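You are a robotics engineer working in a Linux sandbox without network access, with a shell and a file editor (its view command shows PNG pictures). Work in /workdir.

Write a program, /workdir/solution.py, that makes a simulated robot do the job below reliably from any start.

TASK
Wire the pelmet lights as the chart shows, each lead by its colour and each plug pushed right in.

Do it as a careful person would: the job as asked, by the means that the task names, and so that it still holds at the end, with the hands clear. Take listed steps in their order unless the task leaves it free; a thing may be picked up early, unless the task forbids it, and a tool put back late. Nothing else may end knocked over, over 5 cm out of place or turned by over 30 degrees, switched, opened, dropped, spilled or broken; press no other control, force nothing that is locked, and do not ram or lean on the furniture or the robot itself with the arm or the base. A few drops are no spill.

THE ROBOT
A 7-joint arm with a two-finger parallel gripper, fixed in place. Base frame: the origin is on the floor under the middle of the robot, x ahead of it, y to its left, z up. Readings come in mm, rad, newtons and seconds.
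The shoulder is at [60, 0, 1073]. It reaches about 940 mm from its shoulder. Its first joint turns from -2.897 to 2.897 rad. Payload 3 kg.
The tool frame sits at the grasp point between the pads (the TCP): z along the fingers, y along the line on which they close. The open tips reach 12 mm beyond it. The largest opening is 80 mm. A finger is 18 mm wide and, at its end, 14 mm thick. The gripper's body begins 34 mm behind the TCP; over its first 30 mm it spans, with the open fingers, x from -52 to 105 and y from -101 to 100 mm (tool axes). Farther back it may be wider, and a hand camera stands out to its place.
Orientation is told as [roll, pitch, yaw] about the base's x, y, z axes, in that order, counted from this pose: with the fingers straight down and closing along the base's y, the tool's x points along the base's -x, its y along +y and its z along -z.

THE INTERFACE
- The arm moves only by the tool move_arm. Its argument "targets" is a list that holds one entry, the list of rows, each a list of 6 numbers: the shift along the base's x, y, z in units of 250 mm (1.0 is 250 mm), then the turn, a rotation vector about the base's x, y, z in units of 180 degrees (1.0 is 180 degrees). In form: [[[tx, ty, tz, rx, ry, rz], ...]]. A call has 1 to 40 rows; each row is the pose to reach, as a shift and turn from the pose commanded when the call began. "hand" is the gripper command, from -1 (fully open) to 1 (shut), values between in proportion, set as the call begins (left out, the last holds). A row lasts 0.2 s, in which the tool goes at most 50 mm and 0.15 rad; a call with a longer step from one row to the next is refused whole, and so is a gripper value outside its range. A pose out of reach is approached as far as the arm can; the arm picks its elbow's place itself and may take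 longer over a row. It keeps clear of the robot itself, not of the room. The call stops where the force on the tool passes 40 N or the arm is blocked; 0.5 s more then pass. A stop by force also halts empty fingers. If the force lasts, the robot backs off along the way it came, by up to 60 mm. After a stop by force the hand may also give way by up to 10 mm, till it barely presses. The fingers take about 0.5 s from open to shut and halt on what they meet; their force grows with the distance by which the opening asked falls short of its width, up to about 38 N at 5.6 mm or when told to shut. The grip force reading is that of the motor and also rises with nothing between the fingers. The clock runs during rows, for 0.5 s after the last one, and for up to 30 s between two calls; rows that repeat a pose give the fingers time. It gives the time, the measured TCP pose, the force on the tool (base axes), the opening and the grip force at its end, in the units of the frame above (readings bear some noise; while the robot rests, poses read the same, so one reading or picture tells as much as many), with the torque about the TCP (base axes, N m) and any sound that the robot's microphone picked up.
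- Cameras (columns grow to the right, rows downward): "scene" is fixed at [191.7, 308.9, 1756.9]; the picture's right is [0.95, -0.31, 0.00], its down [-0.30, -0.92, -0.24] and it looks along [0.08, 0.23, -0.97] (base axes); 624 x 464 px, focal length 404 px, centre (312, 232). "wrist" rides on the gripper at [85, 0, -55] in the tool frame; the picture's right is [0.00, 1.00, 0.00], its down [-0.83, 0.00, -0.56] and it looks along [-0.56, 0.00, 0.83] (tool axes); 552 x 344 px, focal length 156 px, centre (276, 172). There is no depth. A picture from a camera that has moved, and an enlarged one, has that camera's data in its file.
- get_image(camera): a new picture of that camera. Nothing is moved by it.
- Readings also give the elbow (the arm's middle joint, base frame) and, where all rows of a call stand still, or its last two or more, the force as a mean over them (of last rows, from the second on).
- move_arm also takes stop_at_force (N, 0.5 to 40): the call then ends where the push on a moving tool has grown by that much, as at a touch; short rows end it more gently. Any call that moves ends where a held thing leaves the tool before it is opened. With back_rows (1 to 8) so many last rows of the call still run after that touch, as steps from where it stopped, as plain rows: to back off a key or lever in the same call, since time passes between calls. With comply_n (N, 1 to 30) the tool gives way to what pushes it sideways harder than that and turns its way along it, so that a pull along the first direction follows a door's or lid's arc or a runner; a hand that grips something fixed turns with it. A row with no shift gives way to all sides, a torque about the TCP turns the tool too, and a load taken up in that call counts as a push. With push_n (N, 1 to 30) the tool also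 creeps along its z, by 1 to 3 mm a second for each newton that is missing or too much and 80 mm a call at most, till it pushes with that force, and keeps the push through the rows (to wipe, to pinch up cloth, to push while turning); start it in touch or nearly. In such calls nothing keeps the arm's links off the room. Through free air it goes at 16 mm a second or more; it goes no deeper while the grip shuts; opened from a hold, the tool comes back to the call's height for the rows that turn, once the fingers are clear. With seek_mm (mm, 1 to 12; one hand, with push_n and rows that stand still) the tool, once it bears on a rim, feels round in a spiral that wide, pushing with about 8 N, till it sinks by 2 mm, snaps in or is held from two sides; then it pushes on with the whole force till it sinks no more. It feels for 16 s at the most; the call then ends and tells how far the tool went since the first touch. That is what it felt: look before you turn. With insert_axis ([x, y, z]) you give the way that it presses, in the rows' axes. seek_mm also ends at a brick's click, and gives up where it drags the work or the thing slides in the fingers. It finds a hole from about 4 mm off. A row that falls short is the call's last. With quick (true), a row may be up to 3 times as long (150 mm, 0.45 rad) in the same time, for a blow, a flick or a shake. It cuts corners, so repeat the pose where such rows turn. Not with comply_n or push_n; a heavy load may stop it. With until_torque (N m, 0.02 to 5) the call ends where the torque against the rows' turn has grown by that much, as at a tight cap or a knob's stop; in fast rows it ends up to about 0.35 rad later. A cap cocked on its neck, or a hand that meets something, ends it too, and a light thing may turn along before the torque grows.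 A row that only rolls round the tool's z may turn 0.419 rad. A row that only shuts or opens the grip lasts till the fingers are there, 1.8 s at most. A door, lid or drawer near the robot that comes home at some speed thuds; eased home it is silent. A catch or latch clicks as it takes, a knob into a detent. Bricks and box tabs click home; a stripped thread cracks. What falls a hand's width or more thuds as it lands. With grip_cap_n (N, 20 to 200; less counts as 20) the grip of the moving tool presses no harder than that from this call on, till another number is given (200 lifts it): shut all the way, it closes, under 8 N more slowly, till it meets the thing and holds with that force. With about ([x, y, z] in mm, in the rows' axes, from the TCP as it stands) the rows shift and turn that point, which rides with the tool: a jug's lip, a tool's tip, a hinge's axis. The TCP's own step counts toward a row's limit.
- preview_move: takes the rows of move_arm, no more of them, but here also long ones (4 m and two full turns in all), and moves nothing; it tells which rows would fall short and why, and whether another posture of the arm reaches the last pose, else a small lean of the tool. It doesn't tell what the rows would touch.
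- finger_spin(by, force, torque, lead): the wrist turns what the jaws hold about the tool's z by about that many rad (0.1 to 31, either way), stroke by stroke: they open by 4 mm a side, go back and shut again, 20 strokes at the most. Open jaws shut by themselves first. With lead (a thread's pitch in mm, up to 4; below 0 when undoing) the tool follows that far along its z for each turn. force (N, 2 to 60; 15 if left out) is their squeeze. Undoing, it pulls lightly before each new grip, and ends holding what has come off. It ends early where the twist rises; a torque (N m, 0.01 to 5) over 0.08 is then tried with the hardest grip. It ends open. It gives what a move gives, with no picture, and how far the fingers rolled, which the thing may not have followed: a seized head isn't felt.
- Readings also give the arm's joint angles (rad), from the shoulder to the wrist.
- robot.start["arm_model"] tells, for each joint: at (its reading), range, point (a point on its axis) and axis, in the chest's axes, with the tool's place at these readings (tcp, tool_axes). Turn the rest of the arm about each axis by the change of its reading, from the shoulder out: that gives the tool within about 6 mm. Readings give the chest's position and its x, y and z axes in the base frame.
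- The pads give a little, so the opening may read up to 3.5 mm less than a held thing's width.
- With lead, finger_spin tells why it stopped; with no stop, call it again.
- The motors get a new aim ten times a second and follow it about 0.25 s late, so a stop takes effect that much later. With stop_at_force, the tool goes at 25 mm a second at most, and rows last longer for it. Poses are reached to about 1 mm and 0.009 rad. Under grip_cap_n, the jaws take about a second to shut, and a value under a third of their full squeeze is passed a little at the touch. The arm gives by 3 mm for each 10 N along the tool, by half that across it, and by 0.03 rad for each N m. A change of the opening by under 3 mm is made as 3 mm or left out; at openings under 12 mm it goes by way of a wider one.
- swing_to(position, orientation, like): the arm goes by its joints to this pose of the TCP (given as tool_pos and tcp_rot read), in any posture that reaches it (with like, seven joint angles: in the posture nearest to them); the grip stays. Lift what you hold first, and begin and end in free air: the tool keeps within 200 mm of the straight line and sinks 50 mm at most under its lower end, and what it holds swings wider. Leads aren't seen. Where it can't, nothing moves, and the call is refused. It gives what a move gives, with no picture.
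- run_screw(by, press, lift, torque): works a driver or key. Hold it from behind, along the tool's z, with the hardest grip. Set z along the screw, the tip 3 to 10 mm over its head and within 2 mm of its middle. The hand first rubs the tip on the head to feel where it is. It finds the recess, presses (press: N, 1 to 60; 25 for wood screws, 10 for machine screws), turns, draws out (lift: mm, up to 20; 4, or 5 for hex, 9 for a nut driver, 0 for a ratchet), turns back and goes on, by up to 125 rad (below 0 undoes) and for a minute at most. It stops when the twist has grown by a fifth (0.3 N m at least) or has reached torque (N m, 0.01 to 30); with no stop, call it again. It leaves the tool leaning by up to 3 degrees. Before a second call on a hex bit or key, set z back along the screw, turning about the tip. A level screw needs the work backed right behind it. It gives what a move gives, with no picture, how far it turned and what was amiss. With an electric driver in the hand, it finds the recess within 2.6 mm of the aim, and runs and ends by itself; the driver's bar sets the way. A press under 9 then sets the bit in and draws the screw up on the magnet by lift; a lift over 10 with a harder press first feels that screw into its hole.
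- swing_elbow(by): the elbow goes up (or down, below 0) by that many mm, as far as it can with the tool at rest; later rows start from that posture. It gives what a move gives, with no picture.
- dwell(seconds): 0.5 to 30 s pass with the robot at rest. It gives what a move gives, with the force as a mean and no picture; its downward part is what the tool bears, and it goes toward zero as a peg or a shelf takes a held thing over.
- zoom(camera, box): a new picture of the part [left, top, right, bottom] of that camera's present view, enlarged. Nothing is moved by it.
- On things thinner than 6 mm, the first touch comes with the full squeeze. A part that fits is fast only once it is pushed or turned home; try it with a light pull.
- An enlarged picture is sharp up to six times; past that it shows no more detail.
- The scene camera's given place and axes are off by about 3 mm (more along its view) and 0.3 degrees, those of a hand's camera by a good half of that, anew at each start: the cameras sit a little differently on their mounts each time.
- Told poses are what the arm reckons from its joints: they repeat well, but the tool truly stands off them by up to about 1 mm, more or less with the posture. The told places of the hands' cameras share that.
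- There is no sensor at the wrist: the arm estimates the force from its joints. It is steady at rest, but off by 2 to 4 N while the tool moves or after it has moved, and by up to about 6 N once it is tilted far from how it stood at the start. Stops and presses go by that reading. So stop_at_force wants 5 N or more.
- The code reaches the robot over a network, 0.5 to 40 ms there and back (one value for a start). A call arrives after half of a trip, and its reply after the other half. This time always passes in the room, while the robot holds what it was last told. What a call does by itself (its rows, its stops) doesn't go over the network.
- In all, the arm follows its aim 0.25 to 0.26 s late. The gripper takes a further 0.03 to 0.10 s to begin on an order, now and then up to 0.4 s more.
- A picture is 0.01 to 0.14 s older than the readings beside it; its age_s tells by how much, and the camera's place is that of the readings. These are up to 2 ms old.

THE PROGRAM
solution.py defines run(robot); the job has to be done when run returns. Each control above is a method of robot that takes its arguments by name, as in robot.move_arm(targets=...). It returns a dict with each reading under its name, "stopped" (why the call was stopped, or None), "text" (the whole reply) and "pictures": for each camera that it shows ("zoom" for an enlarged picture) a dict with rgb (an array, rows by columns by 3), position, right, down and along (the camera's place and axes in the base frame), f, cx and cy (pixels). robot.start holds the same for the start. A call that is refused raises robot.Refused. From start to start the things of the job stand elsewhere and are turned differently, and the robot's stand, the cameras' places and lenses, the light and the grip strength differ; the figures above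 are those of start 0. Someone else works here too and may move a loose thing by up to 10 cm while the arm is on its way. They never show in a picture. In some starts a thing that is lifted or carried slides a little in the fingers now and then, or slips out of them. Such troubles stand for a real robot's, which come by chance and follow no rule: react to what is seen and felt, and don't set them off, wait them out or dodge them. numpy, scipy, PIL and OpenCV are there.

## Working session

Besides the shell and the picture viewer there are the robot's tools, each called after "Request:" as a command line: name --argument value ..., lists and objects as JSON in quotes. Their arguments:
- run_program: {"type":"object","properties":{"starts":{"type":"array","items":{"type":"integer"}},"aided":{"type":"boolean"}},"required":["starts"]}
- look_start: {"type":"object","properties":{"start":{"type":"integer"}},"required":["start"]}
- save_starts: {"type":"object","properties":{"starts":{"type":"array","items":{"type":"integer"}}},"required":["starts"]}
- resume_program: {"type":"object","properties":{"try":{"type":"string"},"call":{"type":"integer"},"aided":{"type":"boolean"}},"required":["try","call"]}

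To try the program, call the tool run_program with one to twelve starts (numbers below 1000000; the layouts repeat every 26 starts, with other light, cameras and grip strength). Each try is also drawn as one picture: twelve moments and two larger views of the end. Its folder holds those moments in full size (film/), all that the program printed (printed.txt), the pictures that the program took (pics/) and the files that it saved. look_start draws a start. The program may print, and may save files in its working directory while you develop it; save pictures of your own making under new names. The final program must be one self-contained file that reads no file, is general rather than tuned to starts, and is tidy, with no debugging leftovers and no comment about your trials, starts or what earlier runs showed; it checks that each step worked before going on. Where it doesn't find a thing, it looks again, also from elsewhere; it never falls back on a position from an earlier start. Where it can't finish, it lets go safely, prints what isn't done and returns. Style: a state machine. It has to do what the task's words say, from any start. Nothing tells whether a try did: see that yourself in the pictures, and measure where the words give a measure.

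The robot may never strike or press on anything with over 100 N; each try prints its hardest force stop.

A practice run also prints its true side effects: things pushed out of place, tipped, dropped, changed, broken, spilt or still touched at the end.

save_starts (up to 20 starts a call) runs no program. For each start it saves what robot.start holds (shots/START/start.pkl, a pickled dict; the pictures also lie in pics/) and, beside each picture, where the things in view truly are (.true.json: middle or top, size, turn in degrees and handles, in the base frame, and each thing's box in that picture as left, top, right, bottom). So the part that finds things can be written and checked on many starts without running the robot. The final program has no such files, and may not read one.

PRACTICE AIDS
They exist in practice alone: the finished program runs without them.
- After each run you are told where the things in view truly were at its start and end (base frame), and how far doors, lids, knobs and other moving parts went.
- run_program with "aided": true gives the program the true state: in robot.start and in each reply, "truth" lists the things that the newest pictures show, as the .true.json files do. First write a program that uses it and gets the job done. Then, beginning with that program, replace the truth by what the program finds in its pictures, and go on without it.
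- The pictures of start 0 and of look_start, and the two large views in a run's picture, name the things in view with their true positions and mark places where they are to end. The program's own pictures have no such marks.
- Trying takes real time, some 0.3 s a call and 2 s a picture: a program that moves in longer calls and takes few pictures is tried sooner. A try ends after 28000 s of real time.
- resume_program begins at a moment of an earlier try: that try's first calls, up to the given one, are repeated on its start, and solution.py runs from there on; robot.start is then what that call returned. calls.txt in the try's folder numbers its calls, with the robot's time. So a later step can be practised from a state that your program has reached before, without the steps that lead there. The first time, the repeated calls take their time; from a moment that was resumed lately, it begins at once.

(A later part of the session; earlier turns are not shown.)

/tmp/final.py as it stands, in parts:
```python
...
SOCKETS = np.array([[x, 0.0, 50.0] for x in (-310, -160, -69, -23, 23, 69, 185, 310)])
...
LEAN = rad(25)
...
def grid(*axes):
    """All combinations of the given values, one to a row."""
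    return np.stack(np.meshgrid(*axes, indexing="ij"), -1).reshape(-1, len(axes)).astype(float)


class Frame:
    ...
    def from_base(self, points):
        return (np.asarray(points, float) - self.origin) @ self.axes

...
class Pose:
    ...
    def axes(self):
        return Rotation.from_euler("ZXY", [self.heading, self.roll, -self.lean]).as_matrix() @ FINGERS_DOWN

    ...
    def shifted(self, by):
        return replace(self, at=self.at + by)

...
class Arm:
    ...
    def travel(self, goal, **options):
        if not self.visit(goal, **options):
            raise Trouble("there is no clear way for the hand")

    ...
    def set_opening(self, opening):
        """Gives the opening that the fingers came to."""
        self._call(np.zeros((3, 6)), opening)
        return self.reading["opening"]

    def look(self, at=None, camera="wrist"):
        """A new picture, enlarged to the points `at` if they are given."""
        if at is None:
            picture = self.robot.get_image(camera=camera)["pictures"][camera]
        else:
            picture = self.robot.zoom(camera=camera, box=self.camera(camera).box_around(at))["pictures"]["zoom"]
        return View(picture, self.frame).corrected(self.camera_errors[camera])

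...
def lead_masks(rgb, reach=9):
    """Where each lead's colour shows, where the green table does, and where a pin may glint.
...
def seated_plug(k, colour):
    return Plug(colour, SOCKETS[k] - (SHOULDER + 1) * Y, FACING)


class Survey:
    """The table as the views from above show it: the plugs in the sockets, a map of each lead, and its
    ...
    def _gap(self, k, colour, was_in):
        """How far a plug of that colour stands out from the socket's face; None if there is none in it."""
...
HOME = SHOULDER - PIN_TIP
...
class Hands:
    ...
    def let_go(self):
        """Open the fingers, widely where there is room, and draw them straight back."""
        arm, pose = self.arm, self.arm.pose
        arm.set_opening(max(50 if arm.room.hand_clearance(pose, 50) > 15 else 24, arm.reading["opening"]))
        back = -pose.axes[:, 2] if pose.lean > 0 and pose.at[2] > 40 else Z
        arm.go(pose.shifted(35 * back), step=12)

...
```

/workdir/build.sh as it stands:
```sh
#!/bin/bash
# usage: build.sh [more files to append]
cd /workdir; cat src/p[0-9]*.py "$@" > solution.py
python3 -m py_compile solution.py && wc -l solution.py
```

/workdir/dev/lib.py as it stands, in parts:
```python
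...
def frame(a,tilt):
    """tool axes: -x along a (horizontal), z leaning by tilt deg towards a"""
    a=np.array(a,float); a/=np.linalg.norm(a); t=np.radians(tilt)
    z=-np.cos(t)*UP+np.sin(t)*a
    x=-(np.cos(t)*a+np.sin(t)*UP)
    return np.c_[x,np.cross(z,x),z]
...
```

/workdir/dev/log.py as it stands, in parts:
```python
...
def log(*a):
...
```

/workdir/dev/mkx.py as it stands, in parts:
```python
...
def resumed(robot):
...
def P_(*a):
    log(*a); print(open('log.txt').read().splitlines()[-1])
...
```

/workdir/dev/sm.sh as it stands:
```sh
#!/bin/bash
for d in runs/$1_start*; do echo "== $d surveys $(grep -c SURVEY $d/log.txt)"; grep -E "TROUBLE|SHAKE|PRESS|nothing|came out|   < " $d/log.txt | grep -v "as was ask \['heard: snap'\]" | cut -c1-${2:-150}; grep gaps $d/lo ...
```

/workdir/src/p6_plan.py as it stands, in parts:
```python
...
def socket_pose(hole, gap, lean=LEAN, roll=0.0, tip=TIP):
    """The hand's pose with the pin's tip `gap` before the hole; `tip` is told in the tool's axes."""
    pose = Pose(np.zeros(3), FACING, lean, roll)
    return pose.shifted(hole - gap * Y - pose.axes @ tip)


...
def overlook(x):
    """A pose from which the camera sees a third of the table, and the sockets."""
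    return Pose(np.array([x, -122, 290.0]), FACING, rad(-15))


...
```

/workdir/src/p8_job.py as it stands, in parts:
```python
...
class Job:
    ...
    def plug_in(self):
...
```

```bash
cd /workdir && python3 - <<'E'
import glob,re,collections
C=collections.Counter()
for f in sorted(glob.glob('runs/0[23]*/log.txt')):
    L=open(f).read().splitlines()
    seq=[]
    for i,l in enumerate(L):
        m=re.search(r'pressed (\d+) (\w+) \[([^\]]*)\]',l)
        if m:
            v=[float(x) for x in m.group(3).split(',')]
            if int(m.group(1))==22 and seq:
                C[tuple((a,b) for a,b,_ in seq)]+=1
                if f>'runs/027' and (not seq[0][1] or seq[-1][2]>12): print(f,seq)
                seq=[]
            seq.append((int(m.group(1)),m.group(2)=='True',v[1]))
    if seq: C[tuple((a,b) for a,b,_ in seq)]+=1
for k,v in C.most_common(): print(v,k)
E
grep -h "true gaps" runs/*/log.txt | grep -oE ": -?[0-9]+\.[0-9]" | sort | uniq -c | sort -k3 -n | head -60
```

```text
runs/027_start10/log.txt [(22, True, 12.0), (34, True, 12.1)]
runs/027_start10/log.txt [(22, False, 7.4), (34, True, 11.6)]
runs/027_start10/log.txt [(22, True, 15.4), (34, True, 15.5)]
runs/027_start10/log.txt [(22, False, 9.0), (34, False, 9.1)]
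runs/027_start11/log.txt [(22, True, 12.9), (34, True, 13.0)]
runs/027_start11/log.txt [(22, True, 12.0), (34, True, 12.1)]
runs/027_start11/log.txt [(22, True, 13.0), (34, True, 13.1)]
runs/027_start16/log.txt [(22, False, 7.0), (34, True, 11.1)]
runs/027_start16/log.txt [(22, False, 7.7), (34, True, 11.7)]
runs/027_start17/log.txt [(22, False, 9.4), (34, True, 11.2)]
runs/027_start17/log.txt [(22, False, 3.9), (34, True, 8.4)]
runs/027_start2/log.txt [(22, True, 13.4), (34, True, 13.4)]
runs/027_start2/log.txt [(22, False, 9.3), (34, True, 11.6)]
runs/027_start2/log.txt [(22, True, 13.2), (34, True, 13.3)]
runs/027_start2/log.txt [(22, False, 6.1), (34, True, 10.4)]
runs/027_start21/log.txt [(22, False, 6.2), (34, True, 8.1)]
runs/027_start22/log.txt [(22, False, 8.6), (34, False, 8.8)]
runs/027_start22/log.txt [(22, False, 8.8), (34, False, 8.9)]
runs/027_start22/log.txt [(22, False, 11.5), (34, True, 15.0)]
runs/027_start22/log.txt [(22, False, 8.5), (34, False, 8.8)]
runs/027_start22/log.txt [(22, False, 8.7), (34, False, 8.9)]
runs/027_start22/log.txt [(22, True, 12.8), (34, True, 12.8)]
runs/027_start22/log.txt [(22, False, 8.7), (34, True, 10.2)]
runs/027_start6/log.txt [(22, False, 7.9), (34, True, 10.4)]
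runs/027_start6/log.txt [(22, True, 13.0), (34, True, 13.0)]
runs/030_start0/log.txt [(22, False, 7.6), (30, True, 10.7)]
runs/030_start12/log.txt [(22, False, 8.1), (30, True, 12.4)]
runs/030_start13/log.txt [(22, False, 7.1), (30, True, 9.1)]
runs/030_start14/log.txt [(22, True, 12.7), (30, True, 12.9)]
runs/030_start14/log.txt [(22, True, 13.2), (30, True, 13.3)]
runs/030_start14/log.txt [(22, True, 12.3), (30, True, 12.4)]
runs/030_start14/log.txt [(22, True, 12.0), (30, True, 12.1)]
runs/030_start14/log.txt [(22, False, 2.3), (30, False, 2.5), (36, False, 3.6)]
runs/030_start14/log.txt [(22, True, 12.3), (30, True, 12.4)]
runs/030_start18/log.txt [(22, False, 7.0), (30, True, 10.9)]
runs/030_start18/log.txt [(22, False, 7.9), (30, True, 11.2)]
runs/030_start19/log.txt [(22, False, 6.1), (30, True, 10.3)]
runs/030_start20/log.txt [(22, True, 12.0), (30, True, 12.1)]
runs/030_start4/log.txt [(22, False, 5.2), (30, True, 8.1)]
runs/030_start7/log.txt [(22, False, -1.8)]
runs/030_start7/log.txt [(22, False, -0.9)]
runs/030_start7/log.txt [(22, False, -0.0)]
runs/030_start7/log.txt [(22, False, -2.2)]
runs/030_start7/log.txt [(22, False, 2.2), (30, True, 6.9)]
runs/030_start9/log.txt [(22, False, 7.0), (30, True, 11.3)]
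runs/031_start167/log.txt [(22, False, 6.6), (30, True, 10.8)]
runs/031_start167/log.txt [(22, False, 7.5), (30, True, 10.4)]
runs/031_start198/log.txt [(22, False, 5.7), (30, True, 9.6)]
runs/031_start198/log.txt [(22, False, 4.0), (30, True, 6.5)]
runs/031_start225/log.txt [(22, False, 6.3), (30, True, 10.7)]
runs/031_start225/log.txt [(22, True, 12.9), (30, True, 13.0)]
runs/031_start225/log.txt [(22, True, 13.0), (30, True, 13.0)]
runs/031_start225/log.txt [(22, True, 12.4), (30, True, 12.4)]
runs/031_start225/log.txt [(22, True, 13.0), (30, True, 13.4)]
runs/031_start255/log.txt [(22, False, 4.8), (30, True, 8.5)]
runs/031_start255/log.txt [(22, False, 3.3), (30, True, 7.4)]
runs/031_start255/log.txt [(22, False, 5.7), (30, True, 9.7)]
runs/031_start27/log.txt [(22, False, -0.6)]
runs/031_start27/log.txt [(22, False, -0.6)]
runs/031_start27/log.txt [(22, False, -0.2)]
runs/031_start27/log.txt [(22, False, 1.1)]
runs/031_start282/log.txt [(22, False, 7.3), (30, True, 11.6)]
runs/031_start282/log.txt [(22, False, 5.5), (30, True, 9.5)]
runs/031_start310/log.txt [(22, True, 12.5), (30, True, 12.5)]
runs/031_start310/log.txt [(22, False, 8.9), (30, True, 12.7)]
runs/031_start54/log.txt [(22, False, 9.0), (30, True, 11.4)]
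runs/031_start54/log.txt [(22, True, 12.1), (30, True, 12.1)]
runs/031_start81/log.txt [(22, False, 7.4), (30, True, 10.7)]
runs/031_start81/log.txt [(22, False, 4.6), (30, True, 7.3)]
runs/038_start523/log.txt [(22, False, 6.8), (30, True, 10.7)]
runs/038_start523/log.txt [(22, False, 1.2)]
runs/038_start523/log.txt [(22, False, 2.0), (30, False, 2.1), (36, False, 2.4)]
runs/038_start523/log.txt [(22, False, 4.2), (30, True, 6.3)]
runs/038_start523/log.txt [(22, False, 2.3), (30, True, 16.5)]
runs/038_start523/log.txt [(22, False, 9.1), (30, False, 9.3), (36, False, 9.6)]
runs/038_start523/log.txt [(22, False, 9.7), (30, False, 9.7), (36, False, 9.8)]
runs/038_start551/log.txt [(22, False, 8.0), (30, True, 10.5)]
runs/038_start597/log.txt [(22, False, 7.1), (30, True, 11.3)]
runs/038_start597/log.txt [(22, True, 12.1), (30, True, 12.1)]
runs/038_start597/log.txt [(22, False, -7.4)]
runs/038_start597/log.txt [(22, True, 12.4), (30, True, 12.4)]
runs/038_start604/log.txt [(22, False, 9.8), (30, True, 12.8)]
runs/038_start604/log.txt [(22, False, 3.2), (30, True, 11.6)]
runs/038_start651/log.txt [(22, False, 6.5), (30, True, 10.7)]
runs/038_start651/log.txt [(22, True, 11.9), (30, True, 12.1)]
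runs/038_start687/log.txt [(22, False, 5.1), (30, True, 9.2)]
runs/038_start716/log.txt [(22, True, 12.2), (30, True, 12.2)]
runs/038_start716/log.txt [(22, False, 7.5), (30, True, 11.1)]
runs/038_start716/log.txt [(22, False, 9.1), (30, True, 11.4)]
runs/038_start716/log.txt [(22, True, 12.1), (30, True, 12.2)]
runs/038_start716/log.txt [(22, False, 2.9), (30, False, 5.0), (36, False, 7.1)]
runs/038_start716/log.txt [(22, False, 5.3), (30, False, 5.4), (36, False, 5.7)]
runs/038_start716/log.txt [(22, False, 5.8), (30, False, 5.8), (36, False, 5.8)]
runs/038_start716/log.txt [(22, False, 6.1), (30, False, 6.1), (36, False, 6.1)]
runs/038_start716/log.txt [(22, True, 12.4), (30, True, 12.4)]
runs/038_start716/log.txt [(22, True, 12.9), (30, True, 13.0)]
runs/038_start751/log.txt [(22, False, 7.0), (30, True, 11.0)]
runs/038_start751/log.txt [(22, False, 6.4), (30, True, 10.3)]
runs/038_start773/log.txt [(22, False, -7.0)]
runs/038_start773/log.txt [(22, False, -6.9)]
runs/038_start773/log.txt [(22, False, 7.7), (30, True, 9.7)]
runs/038_start788/log.txt [(22, False, 7.1), (30, True, 11.0)]
runs/038_start788/log.txt [(22, False, 7.1), (30, True, 10.5)]
runs/038_start809/log.txt [(22, False, 7.0), (30, True, 10.8)]
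runs/038_start809/log.txt [(22, False, -2.4)]
runs/038_start809/log.txt [(22, False, -2.6)]
runs/038_start809/log.txt [(22, False, 0.0)]
228 ((22, True), (30, True))
55 ((22, True), (34, True))
44 ((22, False), (30, True))
27 ((22, True),)
17 ((22, False), (34, True))
16 ((22, False),)
9 ((22, False), (34, False))
8 ((22, False), (30, False), (36, False))
     15 : -1.4
    123 : -1.3
     27 : -1.2
     81 : -1.1
      6 : -0.8
    129 : -0.5
    207 : -0.4
     75 : -0.3
    219 : -0.2
     84 : -0.1
     36 : -0.0
     66 : 0.0
     72 : 0.1
     18 : 0.2
     33 : 0.3
    132 : 0.4
    147 : 0.5
     84 : 0.6
    111 : 0.7
     87 : 0.8
     42 : 0.9
     45 : 1.0
     39 : 1.1
     48 : 1.4
     57 : 1.5
     57 : 1.6
    139 : 1.7
```

```bash
cd /workdir && for r in 025_start15 026_start1 027_start10 027_start22; do echo "== $r"; grep -E "PRESS|pressed|gaps|came out|heard" runs/$r/log.txt | sed 's/np.float64//g' | cut -c1-190 | grep -B7 -A7 PRESS; done; cat runs/044_start1687/printed.txt; grep -h "heard" runs/044_start1687/*.txt | head
```

```text
== 025_start15
[11] gaps {0: None, 1: (0.25), 2: (0.25), 3: None, 4: (3.0), 5: None, 6: None, 7: None}
[11] PRESS 4
[16]    < stopped in row 8: the force on the tool changed by as much as was aske ['heard: snap'] [-2.2, 0.6, -0.3]
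[16] pressed 22 True [-1.2, 9.2, 0.8] 24.29
[17] pressed 34 True [-1.2, 9.9, 0.9] 24.41
[26] gaps {0: None, 1: (0.25), 2: (0.25), 3: None, 4: (0.0), 5: None, 6: None, 7: None}
== 026_start1
[11] gaps {0: None, 1: (0.0), 2: (0.0), 3: None, 4: None, 5: None, 6: None, 7: (0.75)}
[11] PRESS 7
[16] pressed 22 False [-0.1, 9.5, 0.9] 24.69
[17] pressed 34 False [-0.2, 9.6, 1.0] 24.64
[19] pressed 22 False [-0.2, 9.6, 1.0] 24.81
[20] pressed 34 False [-0.1, 9.8, 0.9] 24.12
[29] gaps {0: None, 1: (0.0), 2: (0.0), 3: None, 4: None, 5: None, 6: None, 7: (0.25)}
== 027_start10
[295] pressed 34 True [-0.0, 11.6, -0.2] 19.77
[304] gaps {0: (0.0), 1: (0.0), 2: (0.0), 3: (0.0), 4: (0.0), 5: None, 6: (0.0), 7: (0.0)}
[327] gaps {0: (0.0), 1: (0.0), 2: (0.0), 3: (0.0), 4: (0.0), 5: None, 6: (0.0), 7: (0.0)}
[346]    < stopped in row 22: the force on the tool changed by as much as was ask ['heard: snap'] [1.0, -3.1, 1.3]
[346] pressed 22 True [0.0, 15.4, -1.0] 18.28
[347] pressed 34 True [0.0, 15.5, -1.1] 18.51
[356] gaps {0: (0.0), 1: (0.0), 2: (0.0), 3: (0.0), 4: (0.0), 5: (0.0), 6: (0.0), 7: (0.0)}
[356] PRESS 5
[361] pressed 22 False [0.1, 9.0, 1.3] 24.75
[362] pressed 34 False [0.4, 9.1, 1.2] 24.69
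[364] pressed 22 False [0.2, 9.1, 1.2] 25.04
[365] pressed 34 False [0.2, 9.3, 0.5] 24.58
[374] gaps {0: (0.0), 1: (0.0), 2: (0.0), 3: (0.0), 4: (0.0), 5: (0.0), 6: (0.0), 7: (0.0)}
== 027_start22
[45] pressed 22 True [0.1, 11.9, -0.6] 24.01
[46] pressed 34 True [0.2, 12.0, -0.8] 23.89
[54] gaps {0: None, 1: (0.0), 2: None, 3: None, 4: None, 5: None, 6: None, 7: None}
[77] gaps {0: None, 1: (0.0), 2: None, 3: None, 4: None, 5: None, 6: None, 7: None}
[86]    <  ['heard: thud'] [-1.0, 0.1, 0.0]
[87] gaps {0: None, 1: (2.25), 2: None, 3: None, 4: None, 5: None, 6: None, 7: None}
[97] gaps {0: None, 1: (2.25), 2: None, 3: None, 4: None, 5: None, 6: None, 7: None}
[97] PRESS 1
[101] pressed 22 False [-1.6, 8.6, 0.9] 24.58
[102] pressed 34 False [-1.7, 8.8, 0.6] 24.24
[104] pressed 22 False [-1.7, 8.8, 0.7] 24.12
[105] pressed 34 False [-1.6, 8.9, 0.4] 24.12
[113] gaps {0: None, 1: (0.0), 2: None, 3: None, 4: None, 5: None, 6: None, 7: None}
[138] gaps {0: None, 1: (0.25), 2: None, 3: None, 4: None, 5: None, 6: None, 7: None}
[153] gaps {0: None, 1: (0.5), 2: None, 3: None, 4: None, 5: None, 6: None, 7: None}
[172] pressed 22 False [0.5, 11.5, -0.7] 22.40
[173]    < stopped in row 10: the force on the tool changed by as much as was ask ['heard: snap'] [-6.1, -2.8, 1.0]
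[173] pressed 34 True [0.2, 15.0, -0.9] 22.63
[183] gaps {0: None, 1: (1.0), 2: (0.0), 3: None, 4: None, 5: None, 6: None, 7: None}
[183] PRESS 2
[188] pressed 22 False [-1.3, 8.5, -1.0] 24.69
[189] pressed 34 False [-1.5, 8.8, -0.9] 24.70
[191] pressed 22 False [-1.6, 8.7, -0.9] 24.52
[192] pressed 34 False [-1.6, 8.9, -1.4] 23.84
[201] gaps {0: None, 1: (0.5), 2: (0.0), 3: None, 4: None, 5: None, 6: None, 7: None}
[225]    < stopped in row 18: the force on the tool changed by as much as was ask ['heard: snap'] [-2.0, 1.3, 0.0]
[225] pressed 22 True [0.3, 10.6, -0.6] 24.87
Step press_home did not work: there is no clear way for the hand
Step take did not work: the black plug lies out of reach
Step take did not work: the black plug lies out of reach
Step press_home did not work: there is no clear way for the hand
Step take did not work: the fingers shut to 18 mm, which is not what they were to hold
Step take did not work: the fingers shut to 0 mm, which is not what they were to hold
Step take did not work: the fingers shut to 0 mm, which is not what they were to hold
Step take did not work: the fingers shut to 18 mm, which is not what they were to hold
Step press_home did not work: there is no clear way for the hand
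Not done: the black plug is not pushed right into socket OUT.
```

```bash
cd /workdir && ls runs/044_start1687/pics | sort -n | sed -n 18,60p | tr '\n' ' '; cat dev/sheet.py; cat src/p4_board.py | head -30
```

```text
015_wrist.png 017_wrist.json 017_wrist.png 020_zoom.json 020_zoom.png 022_zoom.json 022_zoom.png 024_zoom.json 024_zoom.png 029_zoom.json 029_zoom.png 031_zoom.json 031_zoom.png 047_zoom.json 047_zoom.png 050_zoom.json 050_zoom.png 053_zoom.json 053_zoom.png 057_zoom.json 057_zoom.png 059_zoom.json 059_zoom.png 075_zoom.json 075_zoom.png 078_zoom.json 078_zoom.png 081_zoom.json 081_zoom.png 084_zoom.json 084_zoom.png 087_zoom.json 087_zoom.png 107_zoom.json 107_zoom.png 109_zoom.json 109_zoom.png 117_zoom.json 117_zoom.png 119_zoom.json 119_zoom.png 122_zoom.json 122_zoom.png import sys, json, glob, os
import numpy as np
from PIL import Image, ImageDraw
run, a, b, out = sys.argv[1], int(sys.argv[2]), int(sys.argv[3]), sys.argv[4]
mode = sys.argv[5] if len(sys.argv) > 5 else "all"
files = sorted(glob.glob(f"runs/{run}/pics/*.png"), key=lambda f: int(os.path.basename(f).split("_")[0]))
ims = []
for f in files:
    n = int(os.path.basename(f).split("_")[0])
    if not a <= n <= b: continue
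    j = json.load(open(f[:-4] + ".json"))
    z = j["position"][2]
    if mode == "survey" and z < 1050: continue
    if mode == "close" and z > 1050: continue
    im = Image.open(f).convert("RGB")
    im.thumbnail((330, 260))
    ImageDraw.Draw(im).text((3, 3), f"{n} {np.round(j['position'])}", fill=(255, 255, 0))
    ims.append(im)
cols = 6
rows = (len(ims) + cols - 1) // cols
h = max(i.size[1] for i in ims)
sheet = Image.new("RGB", (cols * 330, rows * h))
for k, im in enumerate(ims):
    sheet.paste(im, (k % cols * 330, k // cols * h))
sheet.save(out)
print(len(ims), sheet.size)

# ------------------------------------------------------------------------- the board and its chart

OVER_ALL = BENCH_HEIGHT + 510  # a height at which the hand clears all that stands on the bench
# Where the hand looks at the sockets from: x, y, z, and its turn and lean in degrees.
SOCKET_VIEWS = ((-170, -130, 130, 0, 25), (-60, -150, 140, 55, 10), (-110, -120, 170, 0, -20),
                (110, -120, 170, 0, -20), (60, -150, 140, -55, 10), (170, -130, 130, 0, 25))


def board_pattern():
    """Places on and around the board: what shows there, and how much that speaks for the board."""
    on = np.concatenate([np.linspace(a + 10, b - 10, 2 + (b - a) // 35) for a, b in MODULES])
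    gaps = [-365, -263, -114, 112, 138, 232, 262, 365]
    bare = np.r_[-385, -360, -260:141:40, 247, 360, 385]
    return (("white", 1.0, np.r_[grid(on, [10, 28], [101]), grid(on, [0], [40])]),
            ("white", -1.0, np.r_[grid(gaps, [30], [101]), grid(on, [-14], [20])]),
            ("wood", 1.0, np.r_[grid(bare, [38], [120, 150]), grid(bare, [46], [165])]),
            ("wood", -0.5, np.r_[grid([-412, 412], [38], [120, 150]), grid(bare[3:-4], [70], [178])]),
            ("green", 0.5, grid(bare, [-60], [0])))


def find_board(view):
    """The board's frame, roughly, from a picture from above (base frame), and a score up to 2.5."""
    hue, saturation, value = hue_saturation_value(view.rgb)
    masks = {"white": (saturation < 0.18) & (value > 105),
             "wood": (hue > 20) & (hue < 49) & (saturation > 0.43) & (value > 40),
             "green": (hue > 90) & (hue < 180) & (saturation > 0.16)}
    if not masks["wood"].any():
        return Frame(), 0.0
    soft = {name: cv2.GaussianBlur(mask.astype(np.float32), (0, 0), 1.5) for name, mask in masks.items()}
```

```bash
cd /workdir && python3 - <<'E'
from PIL import Image
ims=[Image.open(f'runs/044_start1687/pics/{n}_zoom.png').convert('RGB') for n in ('057','059','075','078','107','109')]
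W=max(i.size[0] for i in ims);H=max(i.size[1] for i in ims)
s=Image.new('RGB',(3*W,2*H))
for k,i in enumerate(ims): s.paste(i,(k%3*W,k//3*H))
s.thumbnail((1800,1200)); s.save('/tmp/a.png'); print(s.size)
E
```

```text
(1656, 688)
```

View /tmp/a.png

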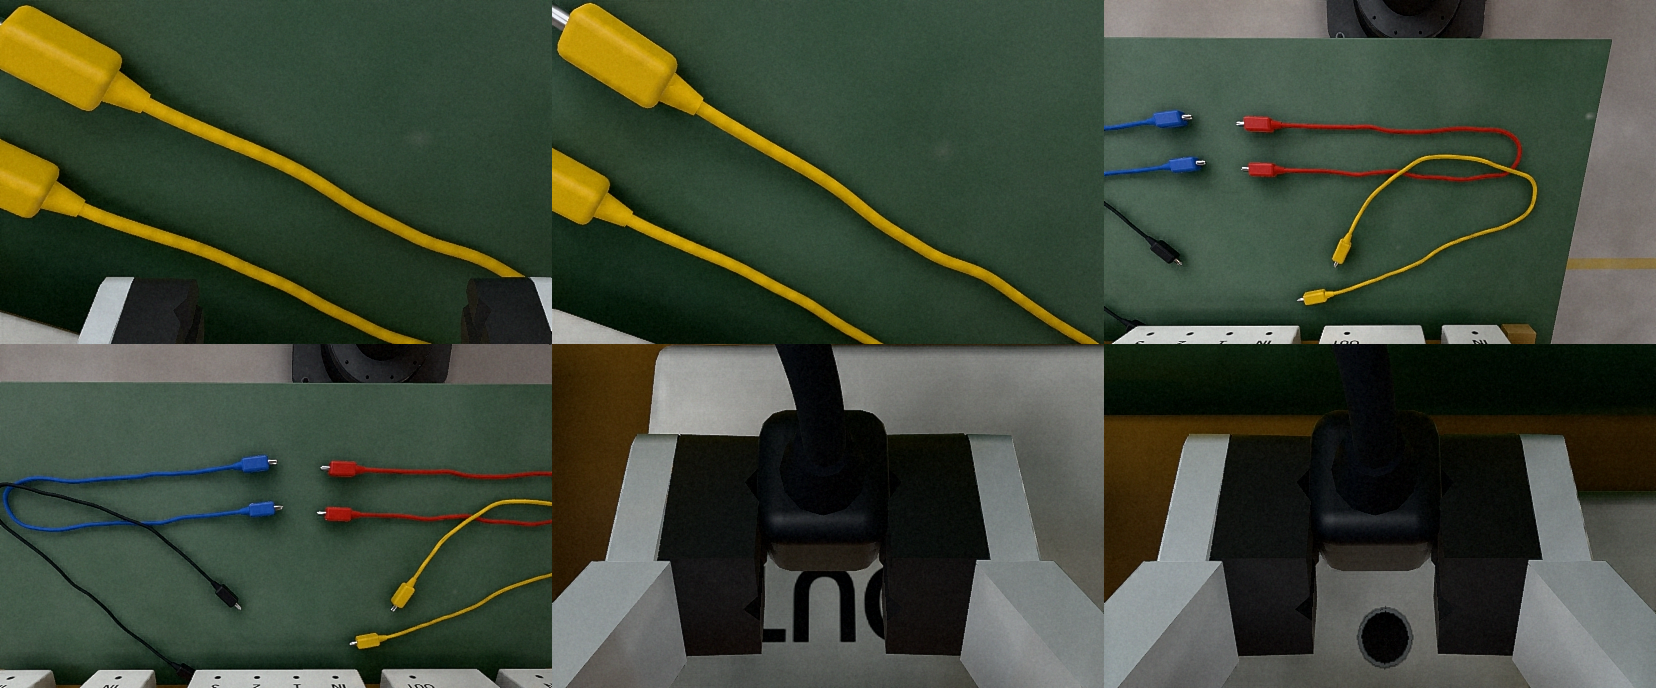

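```bash
cd /workdir && cp -r src old/src_044 && cat > dev/x9.py <<'E'
def tt(a,label):
    a.robot.zoom(camera='wrist',box=[180,80,372,200]); m=a.measured
    for t in a.robot.last.get('truth',[]):
        if t['name'].endswith(' plug') and np.linalg.norm(a.frame.from_base(t['centre'])-m.at)<70:
            P_(label,'hand',m,'plug',t['centre'],a.frame.from_base(t['centre']),'tilt',t['tilt'],'grip',a.reading['grip_force'],a.reading['opening'],'F',np.array(a.reading['force'])@a.frame.axes)
def gap_of(job):
    a=job.arm; a.travel(overlook(-200)); v=a.look(np.r_[grid([-460,60],[-335],[0]),grid([-200],[10],[60])])
    s=Survey.__new__(Survey); s.views=[v]; s.masks=[lead_masks(v.rgb)]
    g=s._gap(1,'black',True); P_('GAP',g); return g
def behind(job,gap,opening):
    a=job.arm; h=job.hands
    pose = socket_pose(SOCKETS[1], HOME + gap + 26, LEAN, 0)
    a.travel(pose.shifted(-35 * pose.axes[:, 2]), opening=26)
    a.feel(pose,7)
    P_('opening',a.set_opening(opening)); tt(a,'closed')
    for force, step in ((22, 1.0), (32, 0.6)):
        a.feel(a.pose.shifted(24 * step * Y), force, step)
    h.let_go()
def run(robot):
    job=resumed(robot); a=job.arm; h=job.hands
    feel=a.feel
    def f(goal,force,step=2.0):
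        r=feel(goal,force,step); P_('feel',force,r,a.reading['stopped'],[l for l in a.reading['text'].split('\n') if 'heard' in l]); tt(a,'  after'); return r
    a.feel=f
    a.wary=True
    def weak(hole,tip):
        a.feel(a.pose.shifted(24*Y),9,1.0); return True,False
    h._press=weak
    h.plug_in(1); h.let_go(); a.wary=False
    a.room.plugs_in[1]=seated_plug(1,'black')
    g=gap_of(job)
    behind(job,g,6.5)
    g=gap_of(job)
    behind(job,g,6.5)
    g=gap_of(job)
    behind(job,g,0)
    g=gap_of(job)
E
python3 dev/mkx.py 044_start1687 dev/x9.py
```

```text
1863 solution.py
```

Request:
resume_program --try "044_start1687" --call 80 --aided true

```text
start 1687: the program ran to its end; ended at 311 s after 52 calls; force stops 0; side effects: none; picture: runs/047_start1687/film.png
truly, at the start (base frame, mm): black lead middle [749.0, 25.0, 743.0]; black plug middle [693.0, 175.0, 747.0], turned 103.0 degrees; black plug middle [738.0, 184.0, 747.0], turned -40.0 degrees; red lead middle [340.0, 273.0, 743.0]; red plug middle [432.0, 142.0, 747.0], turned 55.0 degrees; red plug middle [465.0, 174.0, 747.0], turned -136.0 degrees; blue lead middle [630.0, -8.0, 743.0]; blue plug middle [494.0, 73.0, 747.0], turned -75.0 degrees; blue plug middle [522.0, 110.0, 747.0], turned 156.0 degrees; yellow lead middle [424.0, 427.0, 743.0]; yellow plug middle [504.0, 289.0, 747.0], turned -144.0 degrees; yellow plug middle [540.0, 318.0, 747.0], turned 61.0 degrees
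truly, at the end (base frame, mm): black lead middle [554.0, 111.0, 768.0]; black plug middle [519.0, 356.0, 789.0], turned 3.0 degrees; black plug middle [718.0, -92.0, 760.0], turned 51.0 degrees; red lead middle [340.0, 273.0, 743.0]; red plug middle [432.0, 142.0, 747.0], turned 55.0 degrees; red plug middle [465.0, 174.0, 747.0], turned 71.0 degrees; blue lead middle [629.0, -10.0, 743.0]; blue plug middle [494.0, 73.0, 747.0], turned -142.0 degrees; blue plug middle [522.0, 110.0, 747.0], turned -179.0 degrees; yellow lead middle [366.0, 351.0, 745.0]; yellow plug middle [472.0, 299.0, 749.0], turned 19.0 degrees; yellow plug middle [541.0, 317.0, 747.0], turned 99.0 degrees; wiring chart middle [763.0, 386.0, 1013.0], turned -45.0 degrees
-159.8,-41.5,55.9 h90 l25 r-0) plug [519.0, 356.0, 788.0] [-160.1, -14.6, 45.8] tilt 95 grip 0.80 7.20 F [2.2, -7.7, 3.0]
[35]   after hand (-159.8,-41.5,55.9 h90 l25 r-0) plug [472.0, 299.0, 749.0] [-153.1, -88.1, 6.8] tilt 84 grip 0.80 7.20 F [2.2, -7.7, 3.0]
[35]   after hand (-159.8,-41.5,55.9 h90 l25 r-0) plug [541.0, 317.0, 747.0] [-117.0, -26.6, 4.8] tilt 90 grip 0.80 7.20 F [2.2, -7.7, 3.0]
[39] GAP 0.75
[41] feel 7 False None []
[42]   after hand (-159.8,-44.6,56.6 h90 l25 r0) plug [519.0, 356.0, 789.0] [-160.1, -14.6, 46.8] tilt 94 grip 0.00 26.20 F [1.3, -2.3, 1.1]
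[42]   after hand (-159.8,-44.6,56.6 h90 l25 r0) plug [472.0, 299.0, 749.0] [-153.1, -88.1, 6.8] tilt 84 grip 0.00 26.20 F [1.3, -2.3, 1.1]
[42]   after hand (-159.8,-44.6,56.6 h90 l25 r0) plug [541.0, 317.0, 747.0] [-117.0, -26.6, 4.8] tilt 90 grip 0.00 26.20 F [1.3, -2.3, 1.1]
[43] opening 2.20
[44] closed hand (-159.8,-44.7,56.8 h90 l25 r0) plug [519.0, 356.0, 788.0] [-160.1, -14.6, 45.8] tilt 95 grip 30.30 2.20 F [0.1, -2.0, 1.7]
[44] closed hand (-159.8,-44.7,56.8 h90 l25 r0) plug [472.0, 299.0, 749.0] [-153.1, -88.1, 6.8] tilt 84 grip 30.30 2.20 F [0.1, -2.0, 1.7]
[44] closed hand (-159.8,-44.7,56.8 h90 l25 r0) plug [541.0, 317.0, 747.0] [-117.0, -26.6, 4.8] tilt 90 grip 30.30 2.20 F [0.1, -2.0, 1.7]
[45] feel 22 True stopped in row 12: the force on the tool changed by as much as was asked; the commanded pose now lies on the row's line, as far along as the tool got []
[46]   after hand (-160.6,-44.2,55.8 h90 l25 r0) plug [519.0, 356.0, 788.0] [-160.1, -14.6, 45.8] tilt 96 grip 30.20 2.20 F [1.5, -8.7, 1.2]
[46]   after hand (-160.6,-44.2,55.8 h90 l25 r0) plug [472.0, 299.0, 749.0] [-153.1, -88.1, 6.8] tilt 84 grip 30.20 2.20 F [1.5, -8.7, 1.2]
[46]   after hand (-160.6,-44.2,55.8 h90 l25 r0) plug [541.0, 317.0, 747.0] [-117.0, -26.6, 4.8] tilt 90 grip 30.20 2.20 F [1.5, -8.7, 1.2]
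[47] feel 32 True stopped in row 25: the force on the tool changed by as much as was asked; the commanded pose now lies on the row's line, as far along as the tool got []
[48]   after hand (-160.4,-43.7,54.7 h90 l24 r1) plug [519.0, 356.0, 787.0] [-160.1, -14.6, 44.8] tilt 98 grip 30.00 2.20 F [-0.6, -9.0, 3.6]
[48]   after hand (-160.4,-43.7,54.7 h90 l24 r1) plug [472.0, 299.0, 749.0] [-153.1, -88.1, 6.8] tilt 84 grip 30.00 2.20 F [-0.6, -9.0, 3.6]
[48]   after hand (-160.4,-43.7,54.7 h90 l24 r1) plug [541.0, 317.0, 747.0] [-117.0, -26.6, 4.8] tilt 90 grip 30.00 2.20 F [-0.6, -9.0, 3.6]
[52] GAP 0.50
```

```bash
cd /workdir && grep -vE "plug \[(472|541|540|504)" runs/047_start1687/log.txt | cut -c1-230; python3 - <<'E'
from PIL import Image
import glob,os
fs=sorted(glob.glob('/workdir/runs/047_start1687/pics/*zoom.png'),key=lambda f:int(os.path.basename(f).split('_')[0]))
print([os.path.basename(f) for f in fs])
ims=[Image.open(f).convert('RGB') for f in fs[-20:]]
W=max(i.size[0] for i in ims);H=max(i.size[1] for i in ims)
s=Image.new('RGB',(4*W,5*H))
for k,i in enumerate(ims): s.paste(i,(k%4*W,k//4*H))
s.thumbnail((1800,1500)); s.save('/tmp/a.png'); print(s.size)
E
```

```text
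[6]    truth [4.8, -0.6, -7.6] tilt 89
[6] held (5.0,-0.9,-5.7 h0 p-1.0) tip [29.0, -0.9, -6.1] hole [-0.3, 0.0, 0.0]
[8] feel 9 True stopped in row 17: the force on the tool changed by as much as was asked; the commanded pose now lies on the row's line, as far along as the tool got []
[9]   after hand (-161.2,-24.1,55.6 h90 l26 r0) plug [516.0, 353.0, 790.0] [-160.1, -18.8, 47.8] tilt 90 grip 30.10 13.40 F [3.4, -3.1, 2.7]
[13] GAP 4.25
[15] feel 7 False None []
[16]   after hand (-159.7,-49.3,56.2 h90 l25 r0) plug [516.0, 353.0, 790.0] [-160.1, -18.8, 47.8] tilt 90 grip 0.00 24.40 F [0.1, -1.1, 2.8]
[17] opening 6.30
[18] closed hand (-159.7,-49.5,56.3 h90 l25 r0) plug [516.0, 353.0, 788.0] [-160.1, -18.8, 45.8] tilt 94 grip 0.00 6.30 F [0.1, -1.0, 2.8]
[19]    < stopped in row 16: the force on the tool changed by as much as was ask ['heard: snap'] [-2.1, -4.3, 2.6]
[19] feel 22 True stopped in row 16: the force on the tool changed by as much as was asked; the commanded pose now lies on the row's line, as far along as the tool got ['heard: snap']
[20]   after hand (-160.9,-41.1,56.6 h90 l25 r0) plug [519.0, 356.0, 789.0] [-160.1, -14.6, 46.8] tilt 93 grip 0.60 6.70 F [1.6, -4.5, 2.6]
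[21] feel 32 True stopped in row 21: the force on the tool changed by as much as was asked; the commanded pose now lies on the row's line, as far along as the tool got []
[22]   after hand (-161.0,-40.7,57.1 h90 l25 r0) plug [519.0, 357.0, 790.0] [-160.8, -13.8, 47.8] tilt 91 grip 18.70 6.00 F [-0.4, -6.4, 4.5]
[26] GAP 0.00
[28] feel 7 False None []
[29]   after hand (-158.6,-43.8,55.9 h90 l26 r-0) plug [520.0, 357.0, 790.0] [-160.1, -13.1, 47.8] tilt 90 grip 0.00 26.30 F [2.0, -1.1, 4.2]
[30] opening 6.50
[31] closed hand (-159.4,-43.8,56.2 h90 l26 r-0) plug [519.0, 356.0, 789.0] [-160.1, -14.6, 46.8] tilt 94 grip 0.40 6.50 F [3.3, -1.5, 2.5]
[32] feel 22 True stopped in row 9: the force on the tool changed by as much as was asked; the commanded pose now lies on the row's line, as far along as the tool got []
[33]   after hand (-160.0,-41.8,57.3 h90 l25 r0) plug [519.0, 356.0, 789.0] [-160.1, -14.6, 46.8] tilt 93 grip 0.10 6.70 F [2.3, -2.3, 2.7]
[34] feel 32 True stopped in row 20: the force on the tool changed by as much as was asked; the commanded pose now lies on the row's line, as far along as the tool got []
[35]   after hand (-159.8,-41.5,55.9 h90 l25 r-0) plug [519.0, 356.0, 788.0] [-160.1, -14.6, 45.8] tilt 95 grip 0.80 7.20 F [2.2, -7.7, 3.0]
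[39] GAP 0.75
[41] feel 7 False None []
[42]   after hand (-159.8,-44.6,56.6 h90 l25 r0) plug [519.0, 356.0, 789.0] [-160.1, -14.6, 46.8] tilt 94 grip 0.00 26.20 F [1.3, -2.3, 1.1]
[43] opening 2.20
[44] closed hand (-159.8,-44.7,56.8 h90 l25 r0) plug [519.0, 356.0, 788.0] [-160.1, -14.6, 45.8] tilt 95 grip 30.30 2.20 F [0.1, -2.0, 1.7]
[45] feel 22 True stopped in row 12: the force on the tool changed by as much as was asked; the commanded pose now lies on the row's line, as far along as the tool got []
[46]   after hand (-160.6,-44.2,55.8 h90 l25 r0) plug [519.0, 356.0, 788.0] [-160.1, -14.6, 45.8] tilt 96 grip 30.20 2.20 F [1.5, -8.7, 1.2]
[47] feel 32 True stopped in row 25: the force on the tool changed by as much as was asked; the commanded pose now lies on the row's line, as far along as the tool got []
[48]   after hand (-160.4,-43.7,54.7 h90 l24 r1) plug [519.0, 356.0, 787.0] [-160.1, -14.6, 44.8] tilt 98 grip 30.00 2.20 F [-0.6, -9.0, 3.6]
[52] GAP 0.50
['110_zoom.png', '112_zoom.png', '115_zoom.png', '120_zoom.png', '123_zoom.png', '125_zoom.png', '127_zoom.png', '130_zoom.png', '134_zoom.png', '137_zoom.png', '139_zoom.png', '142_zoom.png', '144_zoom.png', '148_zoom.png', '152_zoom.png', '154_zoom.png', '156_zoom.png', '158_zoom.png', '163_zoom.png']
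(1800, 1402)
```

View /tmp/a.png

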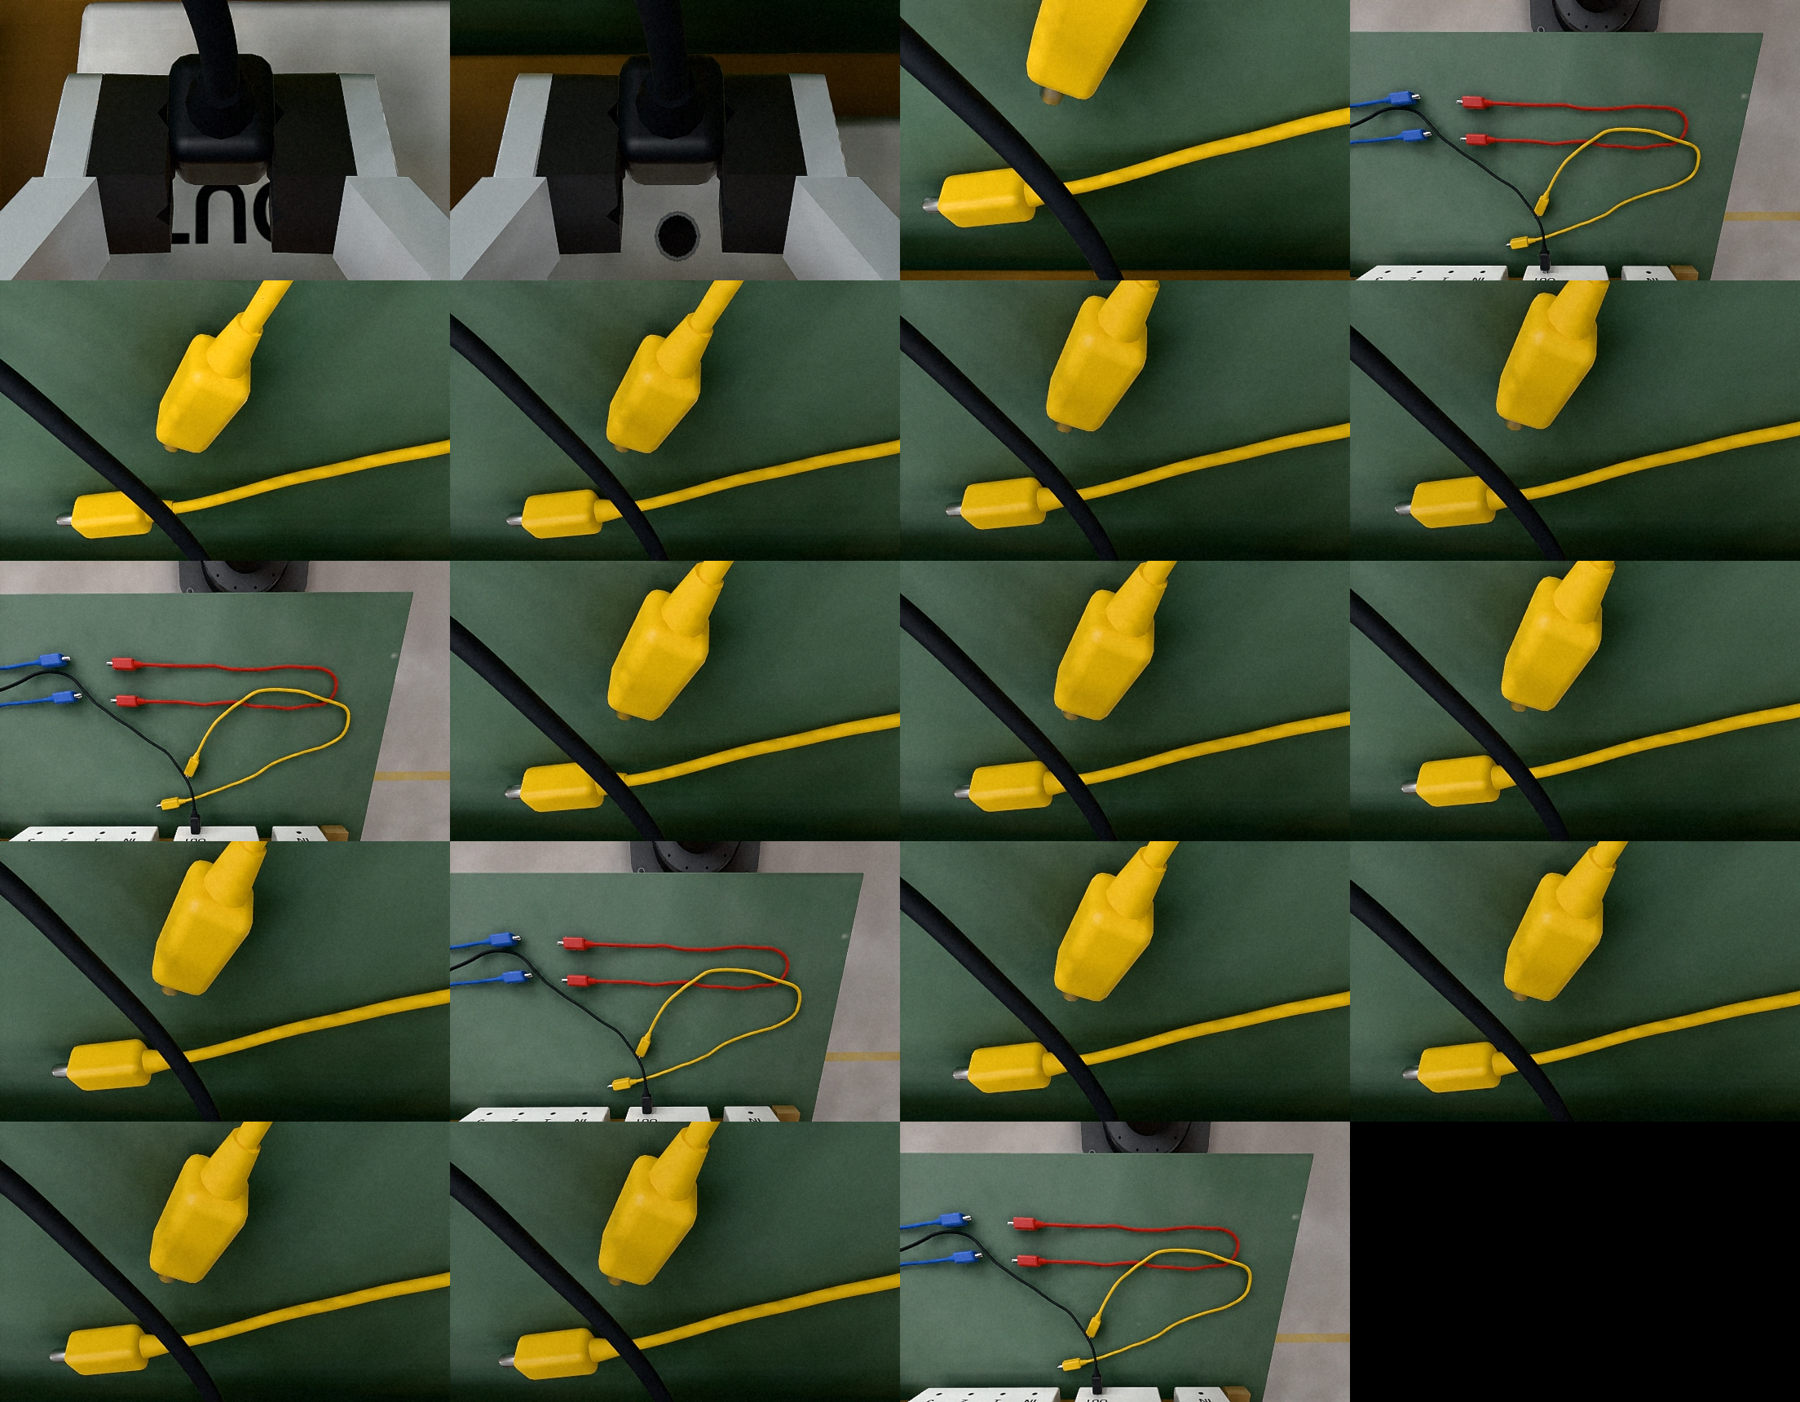

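```bash
cd /workdir && python3 - <<'E'
import glob,re,collections
C=collections.Counter(); runs=collections.defaultdict(list)
for f in sorted(glob.glob('runs/03[018]*/log.txt')):
    for l in open(f):
        if '] gaps' in l:
            d=eval(l.split('gaps',1)[1].replace('np.float64',''))
            for k,g in d.items():
                if g is not None:
                    C[g]+=1
                    if g>=1: runs[f].append((k,g))
print(sorted(C.items()))
for f,v in runs.items(): print(f,v)
E
grep -c "JOLTED" runs/03[018]*/log.txt | grep -v ":0"; grep -h "heard: pop" runs/0[23]*/log.txt | wc -l;  grep -l "heard: pop" runs/0[23]*/log.txt
```

```text
[(0.0, 2078), (0.25, 120), (0.5, 46), (0.75, 7)]
2
runs/027_start11/log.txt
runs/038_start716/log.txt
```

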